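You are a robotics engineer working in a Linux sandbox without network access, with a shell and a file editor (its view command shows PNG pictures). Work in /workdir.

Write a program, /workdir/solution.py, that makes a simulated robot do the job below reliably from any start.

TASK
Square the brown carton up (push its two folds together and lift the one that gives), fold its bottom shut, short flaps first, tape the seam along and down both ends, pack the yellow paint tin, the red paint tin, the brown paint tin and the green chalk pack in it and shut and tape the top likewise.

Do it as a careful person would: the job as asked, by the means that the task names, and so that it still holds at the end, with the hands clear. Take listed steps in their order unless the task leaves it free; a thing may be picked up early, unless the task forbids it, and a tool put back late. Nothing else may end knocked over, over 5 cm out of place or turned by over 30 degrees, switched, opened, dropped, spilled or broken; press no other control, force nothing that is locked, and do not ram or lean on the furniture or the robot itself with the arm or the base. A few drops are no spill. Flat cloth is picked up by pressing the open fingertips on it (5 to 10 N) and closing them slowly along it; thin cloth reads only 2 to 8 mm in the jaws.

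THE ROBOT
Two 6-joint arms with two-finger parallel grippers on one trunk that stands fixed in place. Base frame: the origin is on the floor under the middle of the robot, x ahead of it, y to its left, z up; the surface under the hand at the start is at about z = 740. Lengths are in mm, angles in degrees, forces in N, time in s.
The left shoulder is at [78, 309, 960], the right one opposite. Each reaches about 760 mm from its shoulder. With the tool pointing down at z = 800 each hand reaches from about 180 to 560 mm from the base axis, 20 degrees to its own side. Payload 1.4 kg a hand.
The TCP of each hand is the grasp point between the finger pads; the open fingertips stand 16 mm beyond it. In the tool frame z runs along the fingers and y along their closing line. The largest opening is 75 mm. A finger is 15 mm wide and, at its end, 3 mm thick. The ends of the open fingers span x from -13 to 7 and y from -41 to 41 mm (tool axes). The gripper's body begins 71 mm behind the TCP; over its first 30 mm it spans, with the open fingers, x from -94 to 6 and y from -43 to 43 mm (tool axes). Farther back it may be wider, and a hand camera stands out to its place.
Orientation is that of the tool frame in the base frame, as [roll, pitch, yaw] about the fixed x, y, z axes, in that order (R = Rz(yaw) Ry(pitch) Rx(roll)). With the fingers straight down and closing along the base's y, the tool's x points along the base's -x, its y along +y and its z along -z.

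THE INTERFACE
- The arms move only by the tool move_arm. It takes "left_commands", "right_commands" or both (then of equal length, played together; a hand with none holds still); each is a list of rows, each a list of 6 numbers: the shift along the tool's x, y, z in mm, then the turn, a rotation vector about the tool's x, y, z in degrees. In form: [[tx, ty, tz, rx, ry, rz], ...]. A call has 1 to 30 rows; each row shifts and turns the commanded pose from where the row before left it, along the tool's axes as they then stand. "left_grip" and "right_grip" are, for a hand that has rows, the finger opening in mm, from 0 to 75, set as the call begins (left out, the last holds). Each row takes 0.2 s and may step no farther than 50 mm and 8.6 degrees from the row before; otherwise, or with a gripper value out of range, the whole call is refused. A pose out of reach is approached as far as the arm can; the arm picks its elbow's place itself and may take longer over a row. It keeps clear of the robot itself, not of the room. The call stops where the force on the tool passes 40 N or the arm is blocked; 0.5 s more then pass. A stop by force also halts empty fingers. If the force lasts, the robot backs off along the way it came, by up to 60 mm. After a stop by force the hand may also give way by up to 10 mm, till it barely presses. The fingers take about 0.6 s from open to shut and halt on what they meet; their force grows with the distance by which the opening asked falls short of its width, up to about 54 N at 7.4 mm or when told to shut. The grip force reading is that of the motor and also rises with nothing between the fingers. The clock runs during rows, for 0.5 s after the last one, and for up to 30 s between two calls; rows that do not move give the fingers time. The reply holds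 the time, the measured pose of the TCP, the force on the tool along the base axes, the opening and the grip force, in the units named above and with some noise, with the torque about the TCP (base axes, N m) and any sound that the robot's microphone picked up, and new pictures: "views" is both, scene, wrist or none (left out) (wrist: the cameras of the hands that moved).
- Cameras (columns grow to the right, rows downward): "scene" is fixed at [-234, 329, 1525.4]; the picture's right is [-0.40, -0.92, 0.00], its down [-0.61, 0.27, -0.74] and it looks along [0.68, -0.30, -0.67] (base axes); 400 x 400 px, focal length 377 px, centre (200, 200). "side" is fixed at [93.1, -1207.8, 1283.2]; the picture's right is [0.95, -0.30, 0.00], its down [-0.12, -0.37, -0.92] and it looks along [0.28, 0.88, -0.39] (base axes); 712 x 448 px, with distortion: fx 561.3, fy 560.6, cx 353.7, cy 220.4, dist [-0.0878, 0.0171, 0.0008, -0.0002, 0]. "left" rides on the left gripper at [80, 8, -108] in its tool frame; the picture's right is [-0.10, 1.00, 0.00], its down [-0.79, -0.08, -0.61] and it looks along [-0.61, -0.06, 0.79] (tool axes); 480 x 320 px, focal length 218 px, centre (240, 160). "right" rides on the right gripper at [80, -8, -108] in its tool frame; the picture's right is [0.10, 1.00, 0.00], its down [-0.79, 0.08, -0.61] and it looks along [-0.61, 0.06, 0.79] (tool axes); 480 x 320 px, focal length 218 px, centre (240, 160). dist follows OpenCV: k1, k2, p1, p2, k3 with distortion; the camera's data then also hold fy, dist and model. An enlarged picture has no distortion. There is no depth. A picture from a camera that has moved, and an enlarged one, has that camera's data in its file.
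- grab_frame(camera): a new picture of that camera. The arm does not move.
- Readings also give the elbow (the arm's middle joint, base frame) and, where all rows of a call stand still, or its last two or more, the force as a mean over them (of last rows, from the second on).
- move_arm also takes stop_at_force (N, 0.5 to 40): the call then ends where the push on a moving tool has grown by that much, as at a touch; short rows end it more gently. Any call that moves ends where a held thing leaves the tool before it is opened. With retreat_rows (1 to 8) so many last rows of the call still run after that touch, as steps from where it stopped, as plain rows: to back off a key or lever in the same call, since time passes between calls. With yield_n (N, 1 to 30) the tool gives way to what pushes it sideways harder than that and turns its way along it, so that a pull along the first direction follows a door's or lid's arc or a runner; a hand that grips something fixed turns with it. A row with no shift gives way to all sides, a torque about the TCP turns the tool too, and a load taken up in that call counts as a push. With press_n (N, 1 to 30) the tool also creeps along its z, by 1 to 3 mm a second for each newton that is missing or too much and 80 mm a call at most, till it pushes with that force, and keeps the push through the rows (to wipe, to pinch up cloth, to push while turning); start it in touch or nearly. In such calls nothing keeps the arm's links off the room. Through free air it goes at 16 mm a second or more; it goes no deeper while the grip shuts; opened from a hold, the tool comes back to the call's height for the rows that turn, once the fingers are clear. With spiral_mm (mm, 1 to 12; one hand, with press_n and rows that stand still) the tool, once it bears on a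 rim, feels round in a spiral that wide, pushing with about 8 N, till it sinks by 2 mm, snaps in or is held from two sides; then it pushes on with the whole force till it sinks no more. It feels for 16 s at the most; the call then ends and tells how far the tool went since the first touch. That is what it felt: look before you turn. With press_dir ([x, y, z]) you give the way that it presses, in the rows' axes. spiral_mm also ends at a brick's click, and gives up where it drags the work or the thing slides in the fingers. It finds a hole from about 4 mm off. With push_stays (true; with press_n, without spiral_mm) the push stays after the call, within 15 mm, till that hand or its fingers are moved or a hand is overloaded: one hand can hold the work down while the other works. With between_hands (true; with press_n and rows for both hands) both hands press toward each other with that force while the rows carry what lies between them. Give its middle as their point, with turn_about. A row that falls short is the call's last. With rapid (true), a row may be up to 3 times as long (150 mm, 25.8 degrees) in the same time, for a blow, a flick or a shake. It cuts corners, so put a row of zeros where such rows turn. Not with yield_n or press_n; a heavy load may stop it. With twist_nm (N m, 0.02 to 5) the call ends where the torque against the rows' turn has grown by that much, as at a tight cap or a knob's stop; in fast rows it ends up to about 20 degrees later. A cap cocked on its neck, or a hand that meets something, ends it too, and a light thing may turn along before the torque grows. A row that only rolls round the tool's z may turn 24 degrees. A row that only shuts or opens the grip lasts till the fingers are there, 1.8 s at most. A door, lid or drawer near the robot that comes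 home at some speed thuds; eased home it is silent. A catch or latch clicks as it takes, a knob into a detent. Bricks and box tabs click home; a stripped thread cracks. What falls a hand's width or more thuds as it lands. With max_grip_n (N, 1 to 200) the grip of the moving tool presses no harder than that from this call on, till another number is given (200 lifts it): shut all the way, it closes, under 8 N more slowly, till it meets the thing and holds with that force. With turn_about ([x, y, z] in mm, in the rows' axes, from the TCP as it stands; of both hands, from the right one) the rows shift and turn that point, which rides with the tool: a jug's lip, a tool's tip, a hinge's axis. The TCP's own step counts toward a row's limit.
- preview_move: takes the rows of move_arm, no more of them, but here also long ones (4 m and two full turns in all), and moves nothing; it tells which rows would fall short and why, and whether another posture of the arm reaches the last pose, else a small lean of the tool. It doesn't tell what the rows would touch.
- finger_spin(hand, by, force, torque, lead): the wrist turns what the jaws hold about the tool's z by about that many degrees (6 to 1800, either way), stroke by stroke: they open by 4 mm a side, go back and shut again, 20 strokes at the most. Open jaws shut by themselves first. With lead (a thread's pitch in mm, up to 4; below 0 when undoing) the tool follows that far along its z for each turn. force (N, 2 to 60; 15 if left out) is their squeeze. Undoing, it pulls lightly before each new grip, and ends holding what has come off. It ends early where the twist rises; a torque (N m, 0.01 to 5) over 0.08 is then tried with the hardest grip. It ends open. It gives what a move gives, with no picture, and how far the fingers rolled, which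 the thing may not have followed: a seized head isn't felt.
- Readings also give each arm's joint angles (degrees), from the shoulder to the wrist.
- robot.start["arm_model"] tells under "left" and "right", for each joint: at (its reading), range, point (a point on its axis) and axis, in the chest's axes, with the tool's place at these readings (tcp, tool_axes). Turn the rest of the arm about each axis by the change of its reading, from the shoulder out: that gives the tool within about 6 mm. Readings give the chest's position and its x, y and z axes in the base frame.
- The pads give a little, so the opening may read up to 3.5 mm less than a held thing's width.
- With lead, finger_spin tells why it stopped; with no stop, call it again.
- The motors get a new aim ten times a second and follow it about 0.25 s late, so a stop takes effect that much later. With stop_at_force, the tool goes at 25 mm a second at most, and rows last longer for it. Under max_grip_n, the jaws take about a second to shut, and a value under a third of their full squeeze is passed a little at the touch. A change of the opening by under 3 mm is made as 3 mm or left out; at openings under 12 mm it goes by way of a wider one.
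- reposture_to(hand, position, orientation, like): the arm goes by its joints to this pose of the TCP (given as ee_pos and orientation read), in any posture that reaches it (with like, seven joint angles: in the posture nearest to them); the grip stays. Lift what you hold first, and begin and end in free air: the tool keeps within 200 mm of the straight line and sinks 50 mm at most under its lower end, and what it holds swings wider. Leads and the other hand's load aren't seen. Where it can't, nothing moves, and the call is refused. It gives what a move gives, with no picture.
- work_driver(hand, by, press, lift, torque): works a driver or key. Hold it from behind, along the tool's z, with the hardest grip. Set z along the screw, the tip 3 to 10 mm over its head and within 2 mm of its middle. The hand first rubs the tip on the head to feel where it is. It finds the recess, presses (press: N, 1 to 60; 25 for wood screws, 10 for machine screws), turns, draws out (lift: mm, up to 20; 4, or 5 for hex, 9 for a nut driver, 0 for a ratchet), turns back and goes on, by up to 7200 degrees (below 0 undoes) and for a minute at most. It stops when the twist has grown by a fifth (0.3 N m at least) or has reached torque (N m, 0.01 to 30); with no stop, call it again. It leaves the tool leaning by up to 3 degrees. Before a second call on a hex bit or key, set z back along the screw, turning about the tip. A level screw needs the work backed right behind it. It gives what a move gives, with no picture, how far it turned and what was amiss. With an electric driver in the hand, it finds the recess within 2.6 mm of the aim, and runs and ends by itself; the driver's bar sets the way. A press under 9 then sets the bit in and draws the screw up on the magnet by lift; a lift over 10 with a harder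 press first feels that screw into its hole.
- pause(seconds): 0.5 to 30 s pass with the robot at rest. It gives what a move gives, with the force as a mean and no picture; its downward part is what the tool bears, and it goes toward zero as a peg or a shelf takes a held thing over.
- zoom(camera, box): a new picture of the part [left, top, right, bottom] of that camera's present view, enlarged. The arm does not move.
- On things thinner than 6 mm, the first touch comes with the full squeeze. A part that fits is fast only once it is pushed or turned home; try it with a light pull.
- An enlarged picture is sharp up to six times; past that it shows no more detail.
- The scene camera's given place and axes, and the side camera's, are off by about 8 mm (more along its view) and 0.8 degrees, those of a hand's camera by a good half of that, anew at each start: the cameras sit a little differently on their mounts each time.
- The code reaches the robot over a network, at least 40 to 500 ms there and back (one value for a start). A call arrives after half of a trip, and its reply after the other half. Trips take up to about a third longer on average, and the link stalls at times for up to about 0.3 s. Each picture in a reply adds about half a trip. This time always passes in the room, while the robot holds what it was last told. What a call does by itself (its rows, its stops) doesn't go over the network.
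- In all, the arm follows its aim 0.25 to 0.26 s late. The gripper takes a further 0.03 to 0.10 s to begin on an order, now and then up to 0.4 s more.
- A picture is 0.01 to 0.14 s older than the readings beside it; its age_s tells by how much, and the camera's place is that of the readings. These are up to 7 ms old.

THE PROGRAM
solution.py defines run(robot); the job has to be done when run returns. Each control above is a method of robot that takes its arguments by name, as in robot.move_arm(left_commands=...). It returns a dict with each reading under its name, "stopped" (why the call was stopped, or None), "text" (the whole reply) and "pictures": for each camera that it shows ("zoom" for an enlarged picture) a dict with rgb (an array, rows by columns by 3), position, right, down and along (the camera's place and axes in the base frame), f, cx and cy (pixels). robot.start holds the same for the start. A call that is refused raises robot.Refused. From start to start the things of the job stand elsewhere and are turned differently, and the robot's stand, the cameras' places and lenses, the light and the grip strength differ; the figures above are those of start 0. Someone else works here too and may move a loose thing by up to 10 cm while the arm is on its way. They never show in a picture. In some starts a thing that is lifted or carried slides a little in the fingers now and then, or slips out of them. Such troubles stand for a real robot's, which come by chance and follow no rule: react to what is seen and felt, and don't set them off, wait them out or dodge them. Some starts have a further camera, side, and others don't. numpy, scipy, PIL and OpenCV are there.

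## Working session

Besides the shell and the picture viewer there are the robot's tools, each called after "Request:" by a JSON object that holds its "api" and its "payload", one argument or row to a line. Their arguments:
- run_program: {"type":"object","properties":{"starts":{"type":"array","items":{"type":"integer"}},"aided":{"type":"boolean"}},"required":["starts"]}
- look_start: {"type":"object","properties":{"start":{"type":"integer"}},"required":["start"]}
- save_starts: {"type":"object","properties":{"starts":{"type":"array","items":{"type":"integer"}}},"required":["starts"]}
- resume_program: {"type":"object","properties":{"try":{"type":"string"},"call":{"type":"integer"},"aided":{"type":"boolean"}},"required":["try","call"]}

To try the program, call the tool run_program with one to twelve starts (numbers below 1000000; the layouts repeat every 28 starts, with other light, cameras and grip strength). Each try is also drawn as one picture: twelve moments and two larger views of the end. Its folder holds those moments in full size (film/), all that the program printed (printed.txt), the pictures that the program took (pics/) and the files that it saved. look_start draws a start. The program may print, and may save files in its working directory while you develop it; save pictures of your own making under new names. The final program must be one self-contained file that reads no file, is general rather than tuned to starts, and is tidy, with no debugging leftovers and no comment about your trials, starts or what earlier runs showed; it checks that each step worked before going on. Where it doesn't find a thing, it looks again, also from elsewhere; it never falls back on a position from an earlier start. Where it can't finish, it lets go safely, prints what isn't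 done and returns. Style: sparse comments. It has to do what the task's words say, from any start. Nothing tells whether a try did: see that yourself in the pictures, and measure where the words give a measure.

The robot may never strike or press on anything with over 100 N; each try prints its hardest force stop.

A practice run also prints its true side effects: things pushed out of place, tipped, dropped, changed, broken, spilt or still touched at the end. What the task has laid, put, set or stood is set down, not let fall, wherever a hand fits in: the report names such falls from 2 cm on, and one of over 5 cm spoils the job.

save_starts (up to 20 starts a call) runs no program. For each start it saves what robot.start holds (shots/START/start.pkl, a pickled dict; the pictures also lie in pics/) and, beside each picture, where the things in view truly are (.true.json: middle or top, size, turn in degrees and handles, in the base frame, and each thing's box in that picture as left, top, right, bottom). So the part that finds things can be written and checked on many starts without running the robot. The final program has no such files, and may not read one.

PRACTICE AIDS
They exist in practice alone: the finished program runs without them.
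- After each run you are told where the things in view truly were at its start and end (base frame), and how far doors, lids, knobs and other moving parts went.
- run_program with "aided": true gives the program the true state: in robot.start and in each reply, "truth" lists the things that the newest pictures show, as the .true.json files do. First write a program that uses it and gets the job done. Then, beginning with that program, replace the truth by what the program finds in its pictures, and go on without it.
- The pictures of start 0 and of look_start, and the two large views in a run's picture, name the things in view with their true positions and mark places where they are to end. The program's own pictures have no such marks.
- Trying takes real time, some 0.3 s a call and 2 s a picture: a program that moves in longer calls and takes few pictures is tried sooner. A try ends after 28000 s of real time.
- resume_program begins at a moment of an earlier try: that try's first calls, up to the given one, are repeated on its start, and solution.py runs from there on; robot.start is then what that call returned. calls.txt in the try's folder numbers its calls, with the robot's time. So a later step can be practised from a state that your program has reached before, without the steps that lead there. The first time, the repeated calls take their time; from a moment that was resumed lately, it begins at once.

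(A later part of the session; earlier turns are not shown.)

```bash
cd /workdir && cat solution.py | sed -n 1,420p
```

```text
"""Squares a flat carton up, shuts and tapes its bottom, packs it, and shuts and tapes its top.

All is found in the pictures of the two hand cameras, after the arms have been calibrated on the flat carton.
Lengths are in mm, angles in degrees, forces in N.
"""
from contextlib import suppress
from dataclasses import dataclass, replace
from functools import lru_cache, partial
from itertools import product

import cv2
import numpy as np
from scipy.spatial.transform import Rotation

TABLE = 740.0
SIDE = {'left': 1, 'right': -1}
OTHER = {'left': 'right', 'right': 'left'}
LIMITS = np.array([[-148, 173], [-88, 118], [37, 175], [-88, 88], [2, 178], [-118, 118]], float)
STIFFNESS = np.array([80, 80, 80, 10.5, 10.5, 10])
DOWN = np.diag([-1.0, 1.0, -1.0])
TIP = np.array([0.0, 0.0, 16.0])
PAD = np.array([-3.0, 0.0, 16.0])
EDGE = np.array([0.0, 3.0, 16.0])
UP = np.array([0.0, 0.0, 1.0])
STEP_PRICE = 0.6
MOST_GIVE = 128  # a hand that stays much farther behind its command counts as blocked


class Trouble(Exception):
    pass


def V(*a):
    return np.array(a, float)


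def unit(v):
    return v / np.linalg.norm(v, axis=-1, keepdims=True)


def sin(a):
    return np.sin(np.radians(a))


def cos(a):
    return np.cos(np.radians(a))


def atan(y, x):
    return np.degrees(np.arctan2(y, x))


def wrap(a, period=360):
    return (a + period / 2) % period - period / 2


def Rx(a):
    return np.array([[1, 0, 0], [0, cos(a), -sin(a)], [0, sin(a), cos(a)]])


def Ry(a):
    return np.array([[cos(a), 0, sin(a)], [0, 1, 0], [-sin(a), 0, cos(a)]])


def Rz(a):
    return np.array([[cos(a), -sin(a), 0], [sin(a), cos(a), 0], [0, 0, 1]])


def turn(vector):
    return cv2.Rodrigues(np.radians(np.array(vector, float)))[0]


def rotvec(R):
    return Rotation.from_matrix(R).as_rotvec(degrees=True)


class Pose:
    """A frame, with the force (N) and moment (N m) that a hand is to exert there."""

    def __init__(self, p, R=np.eye(3), wrench=np.zeros(6)):
        self.p, self.R, self.wrench = np.array(p, float), R, wrench

    def __matmul__(self, other):
        return Pose(self.p + self.R @ other.p, self.R @ other.R)

    def __call__(self, *point):
        return np.asarray(point[0] if len(point) == 1 else point, float) @ self.R.T + self.p

    def inverse(self):
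        return Pose(-self.R.T @ self.p, self.R.T)

    def moved(self, *by):
        return Pose(self.p + (by[0] if len(by) == 1 else V(*by)), self.R, self.wrench)

    def pushing(self, force, at=TIP):
        force = np.asarray(force, float)
        return Pose(self.p, self.R, self.wrench + np.r_[force, np.cross(self.R @ at / 1000, force)])

    def twisting(self, moment):
        return Pose(self.p, self.R, self.wrench + np.r_[0, 0, 0, moment])

    def toward(self, other, t):
        return Pose(self.p + t * (other.p - self.p), turn(t * rotvec(other.R @ self.R.T)) @ self.R,
                    self.wrench + t * (other.wrench - self.wrench))


def rows_between(a, b, step, swing):
    """A change of force counts as a way too, since the soft arm covers it as long as it touches nothing."""
    force = np.linalg.norm((b.wrench - a.wrench)[:3])
    way, angle = np.linalg.norm(b.p - a.p) + 3 * force, np.linalg.norm(rotvec(b.R @ a.R.T))
    return int(np.ceil(max(way / step, angle / swing, force / 3, 1)))


def place(point, R, at=TIP):
    return Pose(point - R @ np.asarray(at, float), R)


def level(x, y, yaw=0, z=TABLE):
    return Pose((x, y, z), Rz(yaw))


def hand(heading, tilt):
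    """Fingers down, then swung forward by tilt toward the heading."""
    return Rz(heading) @ Ry(-tilt) @ DOWN


def best_of(options, margins):
    """The option whose smallest margin is the greatest, and that margin."""
    best, most = None, -np.inf
    for option in options:
        low = np.inf
        for margin in margins(option):
            low = min(low, margin)
            if low <= most:
                break
        else:
            best, most = option, low
    return best, most


def nearest(margins, centre, steps, counts, enough=10):
    """Like best_of, on a grid round the centre, where each step from it has its price."""
    def priced(k):
        price = STEP_PRICE * np.linalg.norm(k)
        yield enough - price
        yield from (margin - price for margin in margins(np.add(centre, np.multiply(k, steps))))

    k, margin = best_of(sorted(product(*(range(-n, n + 1) for n in counts)), key=np.linalg.norm), priced)
    return np.add(centre, np.multiply(k, steps)), margin + STEP_PRICE * np.linalg.norm(k)


# ---------------------------------------------------------------- arms

def chain(side, q):
    s = SIDE[side]
    base = V(60, 300 * s, 960)
    R = Rz(-s * q[0])
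    points, axes = [base, base + 20 * R[:, 0]], [-s * UP] + [R[:, 1]] * 3
    for angle, link in zip(q[1:4], ((0, 0, 264), (-60, 0, 245), (0, 0, 74))):
        R = R @ Ry(angle)
        points.append(points[-1] + R @ link)
    axes.append(-s * R[:, 0])
    R = R @ Rx(-s * (q[4] - 90)) @ Rz(-s * q[5])
    points.append(points[-1])
    axes.append(-s * R[:, 2])
    return Pose(points[-1] + R @ (44, 0, 166.3), R), np.array(points), np.array(axes)


def fk(side, q):
    return chain(side, q)[0]


def ik(side, pose):
    s = SIDE[side]
    wrist = pose(-44, 0, -166.3) - V(60, 300 * s, 960)
    bearing = atan(wrist[1], wrist[0])
    M = Rz(-bearing) @ pose.R
    yaw = -np.degrees(np.arcsin(np.clip(M[1, 2], -1, 1)))
    pitch = wrap(atan(M[0, 2], M[2, 2]) - 120) + 120
    N = Rx(-yaw) @ Ry(-pitch) @ M
    x, y = np.hypot(*wrist[:2]) - 20 - 74 * sin(pitch), wrist[2] - 74 * cos(pitch)
    upper, fore = 264, np.hypot(60, 245)
    c = (x * x + y * y - upper ** 2 - fore ** 2) / (2 * upper * fore)
    bend = np.degrees(np.arccos(np.clip(c, -1, 1)))
    shoulder = atan(x, y) - atan(fore * sin(bend), upper + fore * cos(bend))
    elbow = bend + 13.76 - 200 * max(0, c - 1)
    return V(-s * bearing, shoulder, elbow, pitch - shoulder - elbow, 90 - s * yaw, -s * atan(N[1, 0], N[0, 0]))


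def torques(side, q, wrench):
    tool, points, axes = chain(side, q)
    return (axes * (np.cross((tool.p - points) / 1000, wrench[:3]) + wrench[3:])).sum(1)


def sag(q):
    """How far the links give under the arm's own weight."""
    upper, fore, hand = sin(np.cumsum(q[1:4]) - (0, 14, 0)) * (8.0, 4.6, 1.45)
    return V(0, 0.05 * (upper + fore + hand), 0.05 * (fore + hand), 0.13 * hand, 0, 0)


def unstretched(q):
    """The posture with the elbow bent to its limit where it was straighter; the hand falls short along the arm."""
    short = max(0, LIMITS[2, 0] - q[2])
    back = 0.49 * min(short, 23)
    return q + (0, -back, short, back - short, 0, 0) if short else q


def slack(q):
    """The degrees left to the nearest joint limit; beyond the arm's reach, about the mm by which it is too short."""
    bent = unstretched(q)
    left = np.minimum(bent - LIMITS[:, 0], LIMITS[:, 1] - bent)
    left[2] -= (bent[2] - q[2]) / 2
    return float(left.min())


FINGER = np.array([[0, 2, 11, 6], [-2, 3, -2, 8], [-7, 5, -18, 12], [-10, 8, -36, 16], [-45, 4, -46, 14],
                   [-72, 4, -54, 12], [-90, 4, -58, 8], [-4, 17, -57, 12]], float)
PALM = np.array([[x, y, -76, 20] for x in (-14, -44, -74) for y in (-23, 23)] +
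                [[-44, 0, z, 32] for z in (-110, -140, -170)] +
                [[x, 0, -120, 8] for x in (0, 20, 40, 60)] + [[87, y, -114, 20] for y in (-9, 9)], float)


def hand_balls(width):
    finger = FINGER + (0, width / 2, 0, 0)
    return np.vstack([finger, finger * (1, -1, 1, 1), PALM])


ARM_RADII = (32, 32, 25, 42, 45, 50, 55, 60, 48, 46, 46)
SHUT, OPEN, NOTHING = hand_balls(0), hand_balls(75), np.zeros((0, 4))
LATTICE = V(*product(np.linspace(-1, 1, 7), np.linspace(-1, 1, 7), (-1, 0, 1)))


class Block:
    def __init__(self, pose, *half):
        self.pose, self.half = pose, V(*half)

    def gap(self, balls):
        d = np.abs((balls[:, :3] - self.pose.p) @ self.pose.R) - self.half
        return (np.linalg.norm(np.maximum(d, 0), axis=1) + np.minimum(d.max(1), 0) - balls[:, 3]).min()

    @property
    def balls(self):
        return np.c_[self.pose(LATTICE * self.half), np.zeros(len(LATTICE))]


def height(balls):
    return (balls[:, 2] - balls[:, 3]).min() - TABLE


def gap_between(a, b):
    return (np.linalg.norm(a[:, None, :3] - b[None, :, :3], axis=2) - a[:, None, 3] - b[None, :, 3]).min()


def find_way(start, goal, gap, room=25):
    """Joint postures from start to goal that keep clear, by two random trees grown toward each other."""
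    ends = [(q, min(gap(q) - 3, room)) for q in (start, goal)]

    def free(a, b):
        n = int(np.abs(b - a).max() / 2.5) + 1
        for k in np.random.default_rng(n).permutation(n):
            q = a + (b - a) * (k + 1) / n
            if gap(q) < min([room] + [g + max(0, np.abs(q - e).max() - 8) for e, g in ends]):
                return False
        return True

    if free(start, goal):
        return [goal]
    rng = np.random.default_rng(0)
    trees = [[[start]], [[goal]]]
    for i in range(1500):
        own, other = trees[i % 2], trees[1 - i % 2]
        aim = np.clip(start + (goal - start) * rng.random() + rng.normal(0, 15 + i / 20, 6), *(LIMITS + (4, -4)).T)
        near = min(own, key=lambda way: np.linalg.norm(way[-1] - aim))
        q = near[-1] + (aim - near[-1]) * min(1, 35 / np.linalg.norm(aim - near[-1]))
        if not free(near[-1], q):
            continue
        own.append(near + [q])
        link = min(other, key=lambda way: np.linalg.norm(way[-1] - q))
        if free(q, link[-1]):
            rest = (own[-1] + link[::-1])[::1 - 2 * (i % 2)]
            way = [start]
            while len(rest) > 1:
                rest = rest[next(k for k in range(len(rest) - 1, 0, -1) if k == 1 or free(rest[0], rest[k])):]
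                way.append(rest[0])
            return way[1:]
    raise Trouble('no clear way for the arm')


class Arm:
    def __init__(self, side, reply):
        self.side = side
        self.offset, self.base = np.zeros(6), np.zeros(3)
        self.friction = V(0.5, 0.55, 0.5, 0.3, 0.3, 0.3)
        self.load, self.held, self.adrift = None, NOTHING, False
        self.read(reply)
        self.reset()
        picture = reply['pictures'][side]
        axes = Rotation.from_matrix(np.c_[picture['right'], picture['down'], picture['along']]).as_matrix()
        self.mount = self.told = self.reading.inverse() @ Pose(picture['position'], axes)

    def read(self, reply):
        h = self.side
        R = Rotation.from_euler('xyz', reply[h + '_orientation'], degrees=True).as_matrix()
        self.reading = Pose(reply[h + '_ee_pos'], R)
        self.q = ik(h, self.reading)
        self.width = reply[h + '_gripper_width']

    def reset(self):
        self.q_aim, self.heading, self.bias = self.q, np.zeros(6), np.zeros(6)
        self.aim, self.command = self.pose, self.steer(self.pose) if self.load else self.reading

    def true(self, q):
        return fk(self.side, q + self.offset + sag(q)).moved(self.base)

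    @property
    def pose(self):
        return self.true(self.q)

    def joints(self, pose):
        q = ik(self.side, pose.moved(-self.base)) - self.offset
        return q - sag(q)

    def balls(self, q, shape=None):
        """The hand and the arm as rows of centre and radius."""
        shape = np.vstack([hand_balls(self.width), self.held]) if shape is None else shape
        tool, p, axes = chain(self.side, q + self.offset)
        out = SIDE[self.side] * axes[4]
        arm = [p[4] + 40 * out, p[4] + 68 * out, (p[3] + p[4]) / 2 + 55 * out]
        arm += [*np.linspace(p[3], p[2], 5), *np.linspace(p[2], p[1], 6)[1:4]]
        return np.c_[np.vstack([tool(shape[:, :3]), arm]) + self.base, np.r_[shape[:, 3], ARM_RADII]]

    def steer(self, pose):
        """The command that makes the soft joints rest at this pose under its wrench, their load and friction."""
        if self.load:
            pose = pose.pushing(self.load[0] * UP, self.load[1])
        q = self.joints(pose)
        if slack(q) < -15:
            raise Trouble('out of reach')
        q = np.clip(unstretched(q), *LIMITS.T)
        self.heading = np.clip(self.heading + (q - self.q_aim) / 0.3, -1, 1)
        self.bias = self.bias * np.exp(-np.abs(q - self.q_aim).max() / 30)
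        self.q_aim = q
        give = np.degrees(torques(self.side, q, pose.wrench) / STIFFNESS)
        give *= MOST_GIVE / max(MOST_GIVE, np.linalg.norm(fk(self.side, q + give).p - fk(self.side, q).p))
        return fk(self.side, np.clip(unstretched(q + self.bias + self.heading * self.friction + give), *LIMITS.T))

    def trim(self):
        error = self.q_aim - self.q
        wrong = np.abs(error) > 0.06
        self.heading = np.where(wrong & (self.heading * np.sign(error) < 0.6), 0.6 * np.sign(error), self.heading)
        self.bias = np.clip(self.bias + wrong * error, -2.5, 2.5)

    def row(self, command):
        step = self.command.inverse() @ command
        self.command = command
        return np.r_[step.p, rotvec(step.R)]


class Body:
    def __init__(self, robot):
        self.robot, self.reply = robot, robot.start
        self.arms = {h: Arm(h, robot.start) for h in SIDE}
        self.left, self.right = self.arms['left'], self.arms['right']
        self.blocks = {}

    def take(self, reply):
        self.reply = reply
        for arm in self.arms.values():
            arm.read(reply)
        return reply

    def move(self, left=None, right=None, step=30.0, swing=6.0, rest=0, **options):
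        """Leads the hands through their poses in step."""
        ways = {h: list(w) if isinstance(w, (list, tuple)) else [w]
                for h, w in (('left', left), ('right', right)) if w is not None}
        for h in SIDE:
            if h + '_grip' in options:
                ways.setdefault(h, [self.arms[h].aim])
        commands = {h: [] for h in ways}
        for i in range(max(map(len, ways.values()))):
            legs = {h: (self.arms[h].aim, w[min(i, len(w) - 1)]) for h, w in ways.items()}
            n = max(rows_between(a, b, step, swing) for a, b in legs.values())
            for h, (a, b) in legs.items():
                commands[h] += [self.arms[h].steer(a.toward(b, k / n)) for k in range(1, n + 1)]
                self.arms[h].aim = b
        self.send(commands, rest, **options)

    def gap(self, side, width=0, ignore=()):
        """How far a posture keeps from the table, the things and the robot itself."""
        arm, other = self.arms[side], self.arms[OTHER[side]]
        shape, others = np.vstack([hand_balls(max(arm.width, width)), arm.held]), other.balls(other.q)
        blocks = [block for name, block in self.blocks.items() if name not in ignore]

        def gap(q):
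            own = arm.balls(q, shape)
            upper_arm = np.linspace((60, 300 * SIDE[side], 930, 42), (*own[-4, :3], 42), 7)
            return min([height(own), gap_between(own, others) - 22, gap_between(own[:len(shape)], upper_arm)] +
                       [block.gap(own) for block in blocks])
        return gap

    def room(self, *ignore, apart=5, **hands):
        """The least of the joints' slack (degrees) and half the gaps (mm) that these poses and hand shapes leave."""
        found, shapes = [], []
        for side, (pose, shape) in hands.items():
            q = self.arms[side].joints(pose)
            if slack(q) < -6:
                return slack(q)
            shapes.append(self.arms[side].balls(q, shape))
            found += [slack(q)] + [block.gap(shapes[-1]) / 2 for name, block in self.blocks.items()
                                   if name != 'carton' and name not in ignore]
        return min(found + [(gap_between(*shapes) - apart) / 1.5] if len(shapes) == 2 else found)

    def travel(self, side, pose, grip=None, ignore=(), **options):
        arm = self.arms[side]
        if slack(arm.joints(pose)) < -10:
            raise Trouble('out of reach')
        goal = np.clip(unstretched(arm.joints(pose)), *LIMITS.T)
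        if grip is not None:
            options[side + '_grip'] = grip
        for _ in range(2):
```

```bash
cd /workdir && cat > scratch/mont131.py <<'E'
import glob,os,cv2,numpy as np
def num(p): return int(os.path.basename(p).split('_')[0])
tiles=[]
for s in range(136,148):
    if s==139: continue
    ps=sorted(glob.glob(f'runs/131_start{s}/pics/*.png'),key=num)
    i=max(k for k,p in enumerate(ps) if p.endswith('_left.png'))
    row=[]
    for p in (ps[i],ps[min(i+2,len(ps)-1)]):
        im=cv2.imread(p)[0:240,60:420].copy()
        cv2.putText(im,f'{s} {os.path.basename(p)}',(4,16),0,0.5,(0,0,255),1)
        row.append(im)
    tiles.append(np.hstack(row))
tiles.append(np.zeros_like(tiles[0]))
cv2.imwrite('scratch/m131a.png',np.vstack([np.hstack(tiles[k:k+2]) for k in range(0,6,2)]))
cv2.imwrite('scratch/m131b.png',np.vstack([np.hstack(tiles[k:k+2]) for k in range(6,12,2)]))
ps=sorted(glob.glob('runs/131_start139/pics/*.png'),key=num)[-12:]
t=[]
for p in ps:
    im=cv2.resize(cv2.imread(p),(420,280)); cv2.putText(im,os.path.basename(p),(4,16),0,0.5,(0,0,255),1); t.append(im)
cv2.imwrite('scratch/m139.png',np.vstack([np.hstack(t[k:k+4]) for k in range(0,12,4)]))
E
python scratch/mont131.py; tail -45 runs/131_start139/calls.txt | cut -c1-220
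```

```text
1109 2354.5 s grab_frame
1110 2355.9 s move_arm
1111 2360.5 s move_arm
1112 2360.8 s grab_frame
1113 2365.2 s move_arm
1114 2365.6 s grab_frame
1115 2369.5 s move_arm
1116 2369.9 s grab_frame
1117 2373.1 s move_arm
1118 2373.6 s grab_frame
1119 2377.4 s move_arm
1120 2377.8 s grab_frame
1121 2380.8 s move_arm
1122 2381.2 s grab_frame
1123 2383.7 s move_arm
1124 2384.9 s move_arm
1125 2386.6 s move_arm
1126 2388.3 s move_arm
1127 2390.6 s move_arm
1128 2393.7 s move_arm
1129 2394.1 s grab_frame
1130 2397.2 s move_arm
1131 2399.9 s move_arm
1132 2400.3 s grab_frame
1133 2403.1 s move_arm
1134 2407.1 s move_arm
1135 2407.4 s grab_frame
1136 2408.7 s move_arm
1137 2413.2 s move_arm
1138 2413.6 s grab_frame
1139 2418.0 s move_arm
1140 2418.3 s grab_frame
1141 2422.3 s move_arm
1142 2422.7 s grab_frame
1143 2425.9 s move_arm
1144 2426.2 s grab_frame
1145 2430.0 s move_arm
1146 2430.5 s grab_frame
1147 2433.5 s move_arm
1148 2433.8 s grab_frame
1149 2436.4 s move_arm
1150 2437.6 s move_arm
1151 2439.3 s move_arm
1152 2441.0 s move_arm
1153 2443.3 s move_arm
```

View /workdir/scratch/m131a.png

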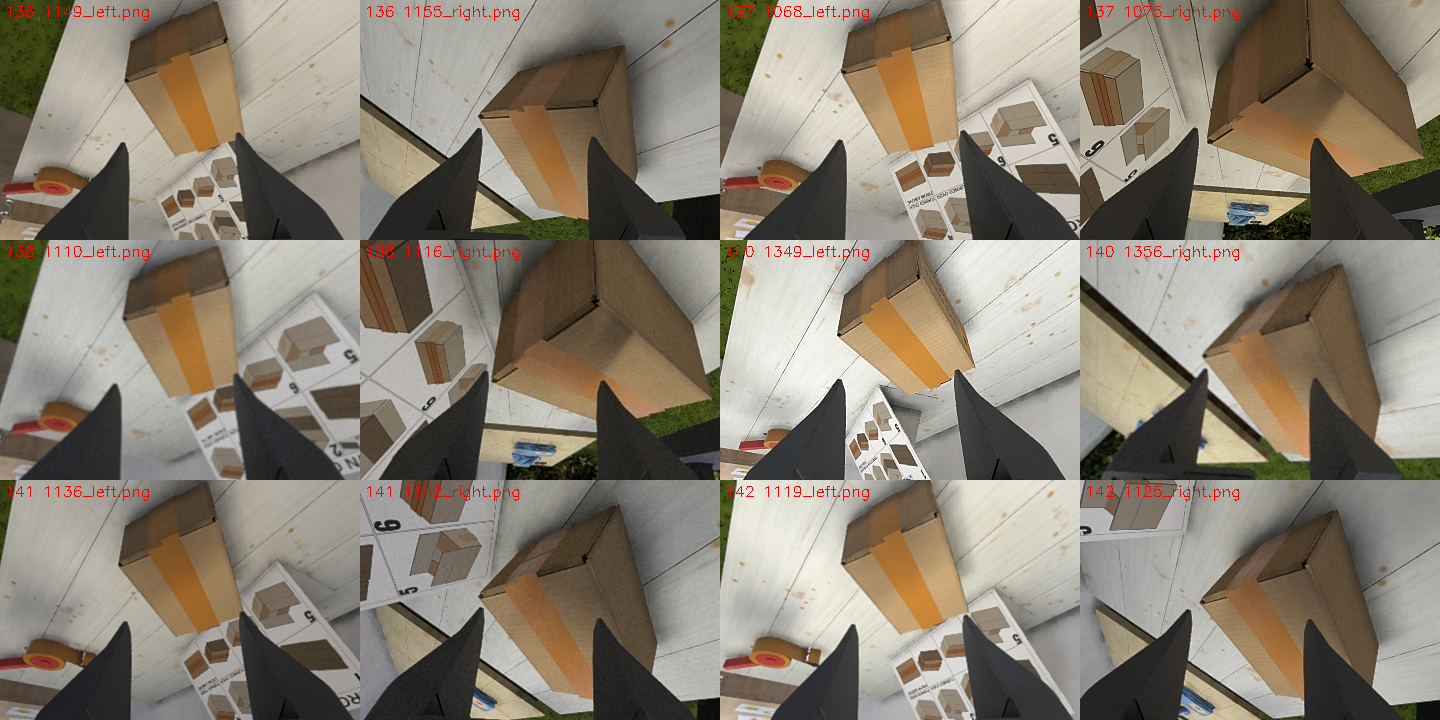

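View /workdir/scratch/m131b.png

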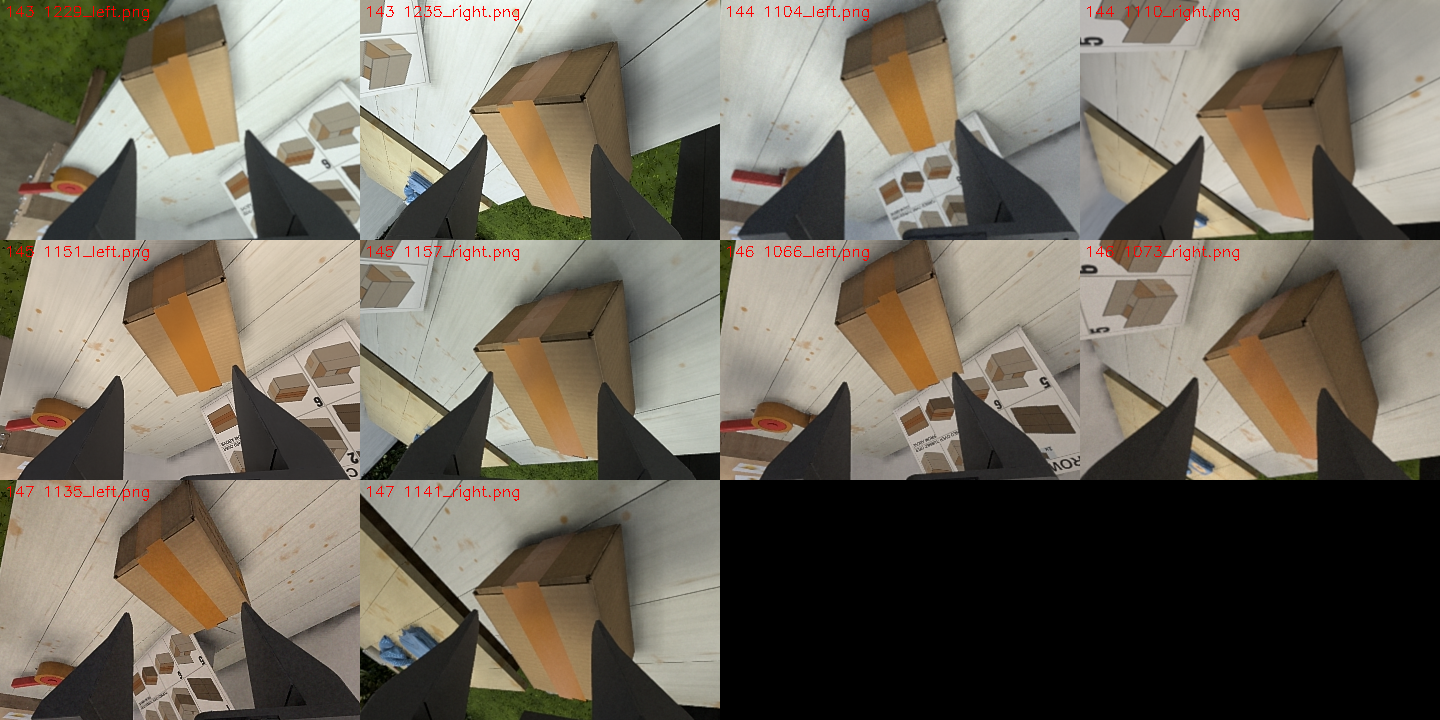

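View /workdir/scratch/m139.png

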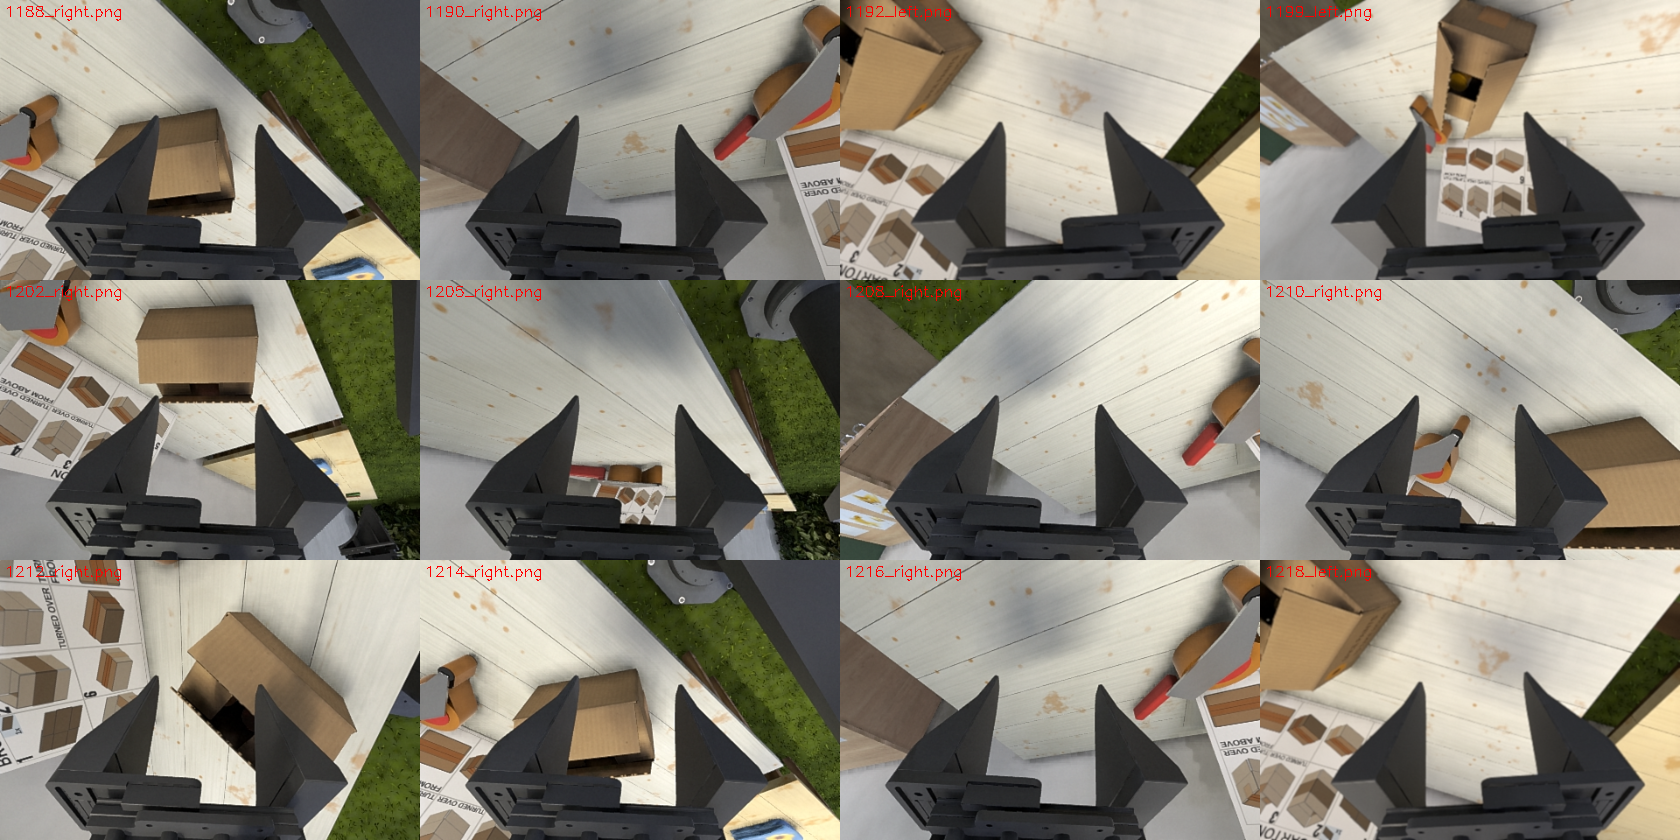

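```bash
cd /workdir && cat > scratch/m139b.py <<'E'
import glob,os,cv2,numpy as np
def num(p): return int(os.path.basename(p).split('_')[0])
ps=[p for p in sorted(glob.glob('runs/131_start139/pics/*.png'),key=num) if 1015<=num(p)<=1075][:12]
t=[]
for p in ps:
    im=cv2.resize(cv2.imread(p),(420,280)); cv2.putText(im,os.path.basename(p),(4,16),0,0.5,(0,0,255),1); t.append(im)
while len(t)%4: t.append(np.zeros_like(t[0]))
cv2.imwrite('scratch/m139b.png',np.vstack([np.hstack(t[k:k+4]) for k in range(0,len(t),4)]))
E
python scratch/m139b.py; sed -n 955,1000p runs/131_start139/calls.txt | cut -c1-200
```

```text
955 2030.2 s move_arm
956 2030.6 s grab_frame
957 2033.3 s move_arm
958 2040.7 s move_arm
959 2041.1 s grab_frame
960 2043.2 s move_arm
961 2043.6 s grab_frame
962 2045.1 s move_arm
963 2046.2 s move_arm
964 2047.3 s move_arm
965 2048.4 s move_arm
966 2049.5 s move_arm
967 2050.9 s move_arm
968 2053.1 s move_arm
969 2053.5 s grab_frame
970 2055.6 s move_arm
971 2062.6 s move_arm
972 2064.8 s move_arm
973 2065.8 s move_arm
974 2067.5 s move_arm
975 2069.4 s move_arm
976 2073.0 s move_arm
977 2074.1 s reposture_to
978 2077.9 s move_arm
979 2078.3 s grab_frame
980 2081.6 s move_arm
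981 2084.3 s move_arm
982 2084.7 s grab_frame
983 2087.4 s move_arm
984 2094.5 s move_arm
985 2094.9 s grab_frame
986 2096.2 s move_arm
987 2101.5 s move_arm
988 2101.9 s grab_frame
989 2106.3 s move_arm
990 2106.6 s grab_frame
991 2110.6 s move_arm
992 2111.0 s grab_frame
993 2114.2 s move_arm
994 2114.6 s grab_frame
995 2118.4 s move_arm
996 2118.8 s grab_frame
997 2121.7 s move_arm
998 2122.1 s grab_frame
999 2124.6 s move_arm
1000 2125.8 s move_arm
```

View /workdir/scratch/m139b.png

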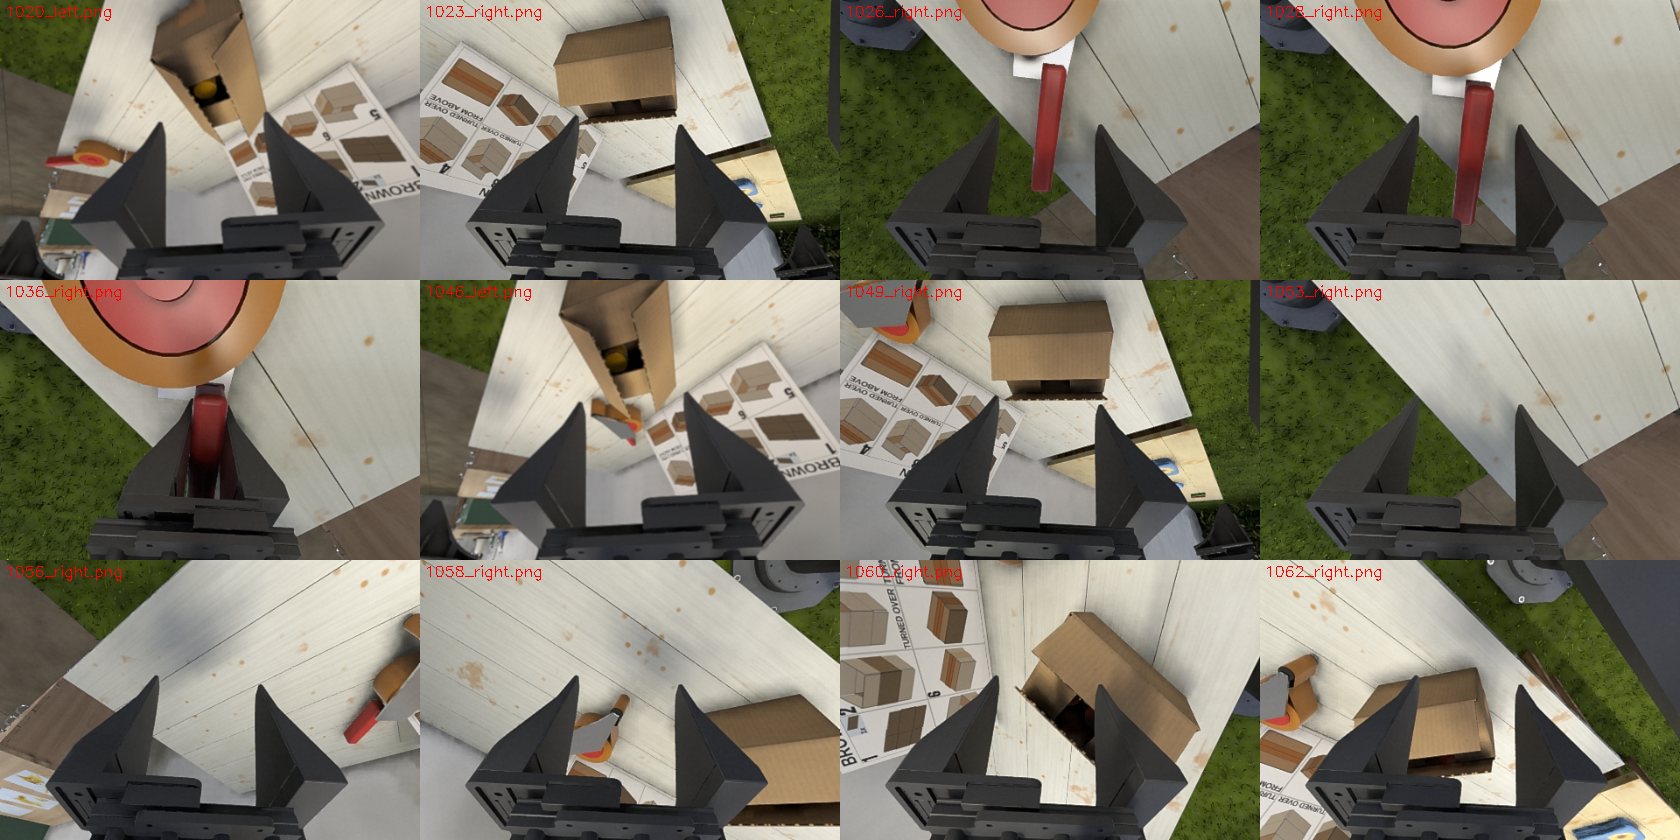

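```bash
cd /workdir && grep -n "def \|^class " solution.py | sed -n 60,260p
```

```text
388:    def gap(self, side, width=0, ignore=()):
394:        def gap(q):
401:    def room(self, *ignore, apart=5, **hands):
413:    def travel(self, side, pose, grip=None, ignore=(), **options):
437:    def anchor(self, side):
446:    def settle(self, *hands, within=0.7):
456:    def grip(self, side, width):
460:    def send(self, commands, rest=0, **options):
487:def ramp(x, low, high):
491:def sample(image, pixels):
497:class View:
500:    def __init__(self, picture, arm):
509:        def colour(low, high, pale, deep):
525:    def camera(self):
528:    def project(self, points):
532:    def outline(self, parts):
556:    def edges(self, parts, colour, reach):
578:def fit(views, shape, colour, x, spread, reaches=(25, 16, 10, 6, 4, 2.5)):
586:        def misses(x):
603:def colour_at(views, colour, points):
613:def hunt(views, colour, inside, outside, spots, yaws=(0,)):
624:def grid(xs, ys, step):
628:def around(spot, radius, step):
632:def slab(xs, ys, zs):
636:def drum(radius, zs, step=15):
644:class Carton:
658:    def at(self, spot, **changes):
662:    def spot(self):
666:    def frame(self):
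671:    def rim(self):
675:    def parts(self):
679:    def block(self):
686:def boards(shear, upper, lower):
700:def find_carton(views, guess):
702:    def carton(x):
710:    def from_spot(spot):
731:def tape_shown(views, rim):
747:def camera_place(views):
767:def fit_arms(views, spot):
776:    def shape(x):
786:def find_flat(views):
795:def turned_round(views, flat):
797:    def slot(u):
805:def find_thing(views, name, spots, old=None, fallen=False):
831:def find_grip(view, grip, spread):
833:    def held(x):
836:    def roll(x):
846:def find_leaflet(views):
855:def find_table(views, spot):
885:def block_of(name, spot):
893:def balls_of(name, grip):
899:def carrying(name, heading, tilt):
907:def packing(name, heading):
912:def in_slot(carton, name, inset, z):
918:def pressing(flat, side, u, v, tilt, z=7, force=0):
924:def at_fold(flat, side, u, z, inward=0, down=0, lean=30):
931:def raising(flat, hinge, angle, share=1, out=0):
940:def backing(flat, angle, share=1):
946:def long_hinge(carton, s):
950:def pinch(carton, s, along, lean, bend=0, flip=1):
956:def steadying(carton, side):
961:def standing_up(lying, spot, share):
968:def on_short_flap(rim, side, angle, out=0, force=0):
977:def on_both_short_flaps(carton, s, z, force=0):
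982:def bending(carton, s, angle):
989:def on_both_long_flaps(carton, z, force=0):
993:def beside_seam(carton, z, force=0, brace=0):
998:def astride(frame, side, splay, pitch, at, half=103.5, out=0, force=0):
1007:def track(distance):
1016:def distance_on_track(point):
1021:def rolling(rim, point, lean, grip=TAPING):
1025:def gun_lean(distance):
1034:def resting(side):
1038:def between(a, b, count=None):
1043:class Bench(Body):
1044:    def __init__(self, robot):
1053:    def note(self, name, spot, fallen=None):
1056:    def note_carton(self, carton):
1059:    def rest(self, *sides):
1067:    def on_table(self, points):
1070:    def clearance(self, block, *ignore):
1074:    def footing(self, carton):
1082:    def snap(self, side):
1085:    def view(self, side, point, heading, distance=400, slant=40):
1089:        def pose(x):
1093:        def margins(x):
1104:    def study(self, side, point, count):
1124:    def glances(self):
1135:    def calibrate(self, views, flat, count):
1146:    def survey(self):
1167:    def search(self, name, views):
1181:    def examine(self, name, spot):
1192:    def locate(self, name, views=()):
1211:    def look(self):
1228:    def reach(self, side, name, spot, grip):
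1237:    def pick(self, side, name, choose):
1253:    def still_there(self, side, name):
1264:    def lift(self, side, name, grip):
1289:    def holds(self, side, name):
1292:    def empty(self, side):
1299:    def carry_low(self, side, goal):
1310:    def put(self, side, spot):
1325:    def let_go(self):
1344:    def best_grip(self, name):
1357:    def packing_grip(self, name, spot):
1362:    def parking(self, name, spot):
1368:    def rake(self, name):
1373:        def at(lean, out, z, force=0):
1376:        def margins(lean):
1389:    def park(self, name):
1391:        def choose():
1406:        def margins(spot):
1418:    def clear_table(self):
1425:    def shift_gun(self, spot):
1427:        def margins(x):
1437:    def station(self, margins, nominal, leeway=0, **state):
1439:        def all_margins(spot):
1451:    def bring(self, margins, nominal):
1466:    def sweep(self, a, b):
1469:    def slide(self, goal):
1479:        def room(**holds):
1483:        def best_hold(side, point):
1487:        def margins(points):
1496:        def both(carton, z, force=0):
1511:    def pinch_flap(self, side, pose, approach, opening):
1517:    def check_pinch(self, side):
1521:    def let_flap_go(self, side, opening, retreat):
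1525:    def tow(self, goal):
1534:    def carry(self, frames, holds, half, force, trims=0):
1536:        def both(frames, out=0, force=0):
1539:        def lags(frame):
1555:    def astride_room(self, carton, side, pose):
1564:    def drag(self, goal):
1571:        def room(carton, yaw, half, side, hold):
1576:        def rooms(carton):
1579:        def leg(a, b):
1582:        def legs(spot):
1607:def sheared(lying, shear):
1612:class Roller:
1615:    def __init__(self, bench, rim):
1619:    def pose(self, distance, lean, force, out=0):
1624:    def roll(self, distance, force, lean=None, left=None):
1640:    def round_edge(self, *distances):
1651:class Job(Bench):
1652:    def make_room(self):
1661:    def park_gun(self):
1663:        def spot(x):
1666:        def margins(spot):
1677:    def return_gun(self):
1686:    def squaring_room(self, carton):
1695:    def square(self):
1701:    def push_folds(self, carton):
1705:        def push(angles, share=1):
1726:    def feel_for_fold(self, flat, angle):
1728:        def swung(z, by):
1747:    def short_flaps_room(self, carton):
1754:    def standing_room(self, carton):
1759:    def stand_up(self):
1777:    def fold(self, flap, angle, crease, room, spot):
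1786:    def fold_short_flaps(self):
1791:    def crease_short_flap(self, side, carton):
1818:    def long_flaps_room(self, carton):
1826:    def fold_long_flaps(self):
1830:    def crease_long_flap(self, s, carton):
1847:    def taping_room(self, carton):
1857:    def tape(self):
1871:    def run_tape(self, carton):
1919:    def tipping(self, carton, spot):
1928:    def turning_room(self, carton):
1936:    def turn_over(self):
1946:    def packing_room(self, carton):
1951:    def pack(self, name):
1961:    def set_in(self, name):
1962:        def choose():
1982:    def shows_inside(self, name):
1993:    def do(self, step):
2006:    def steps(self):
2021:def run(robot):
```

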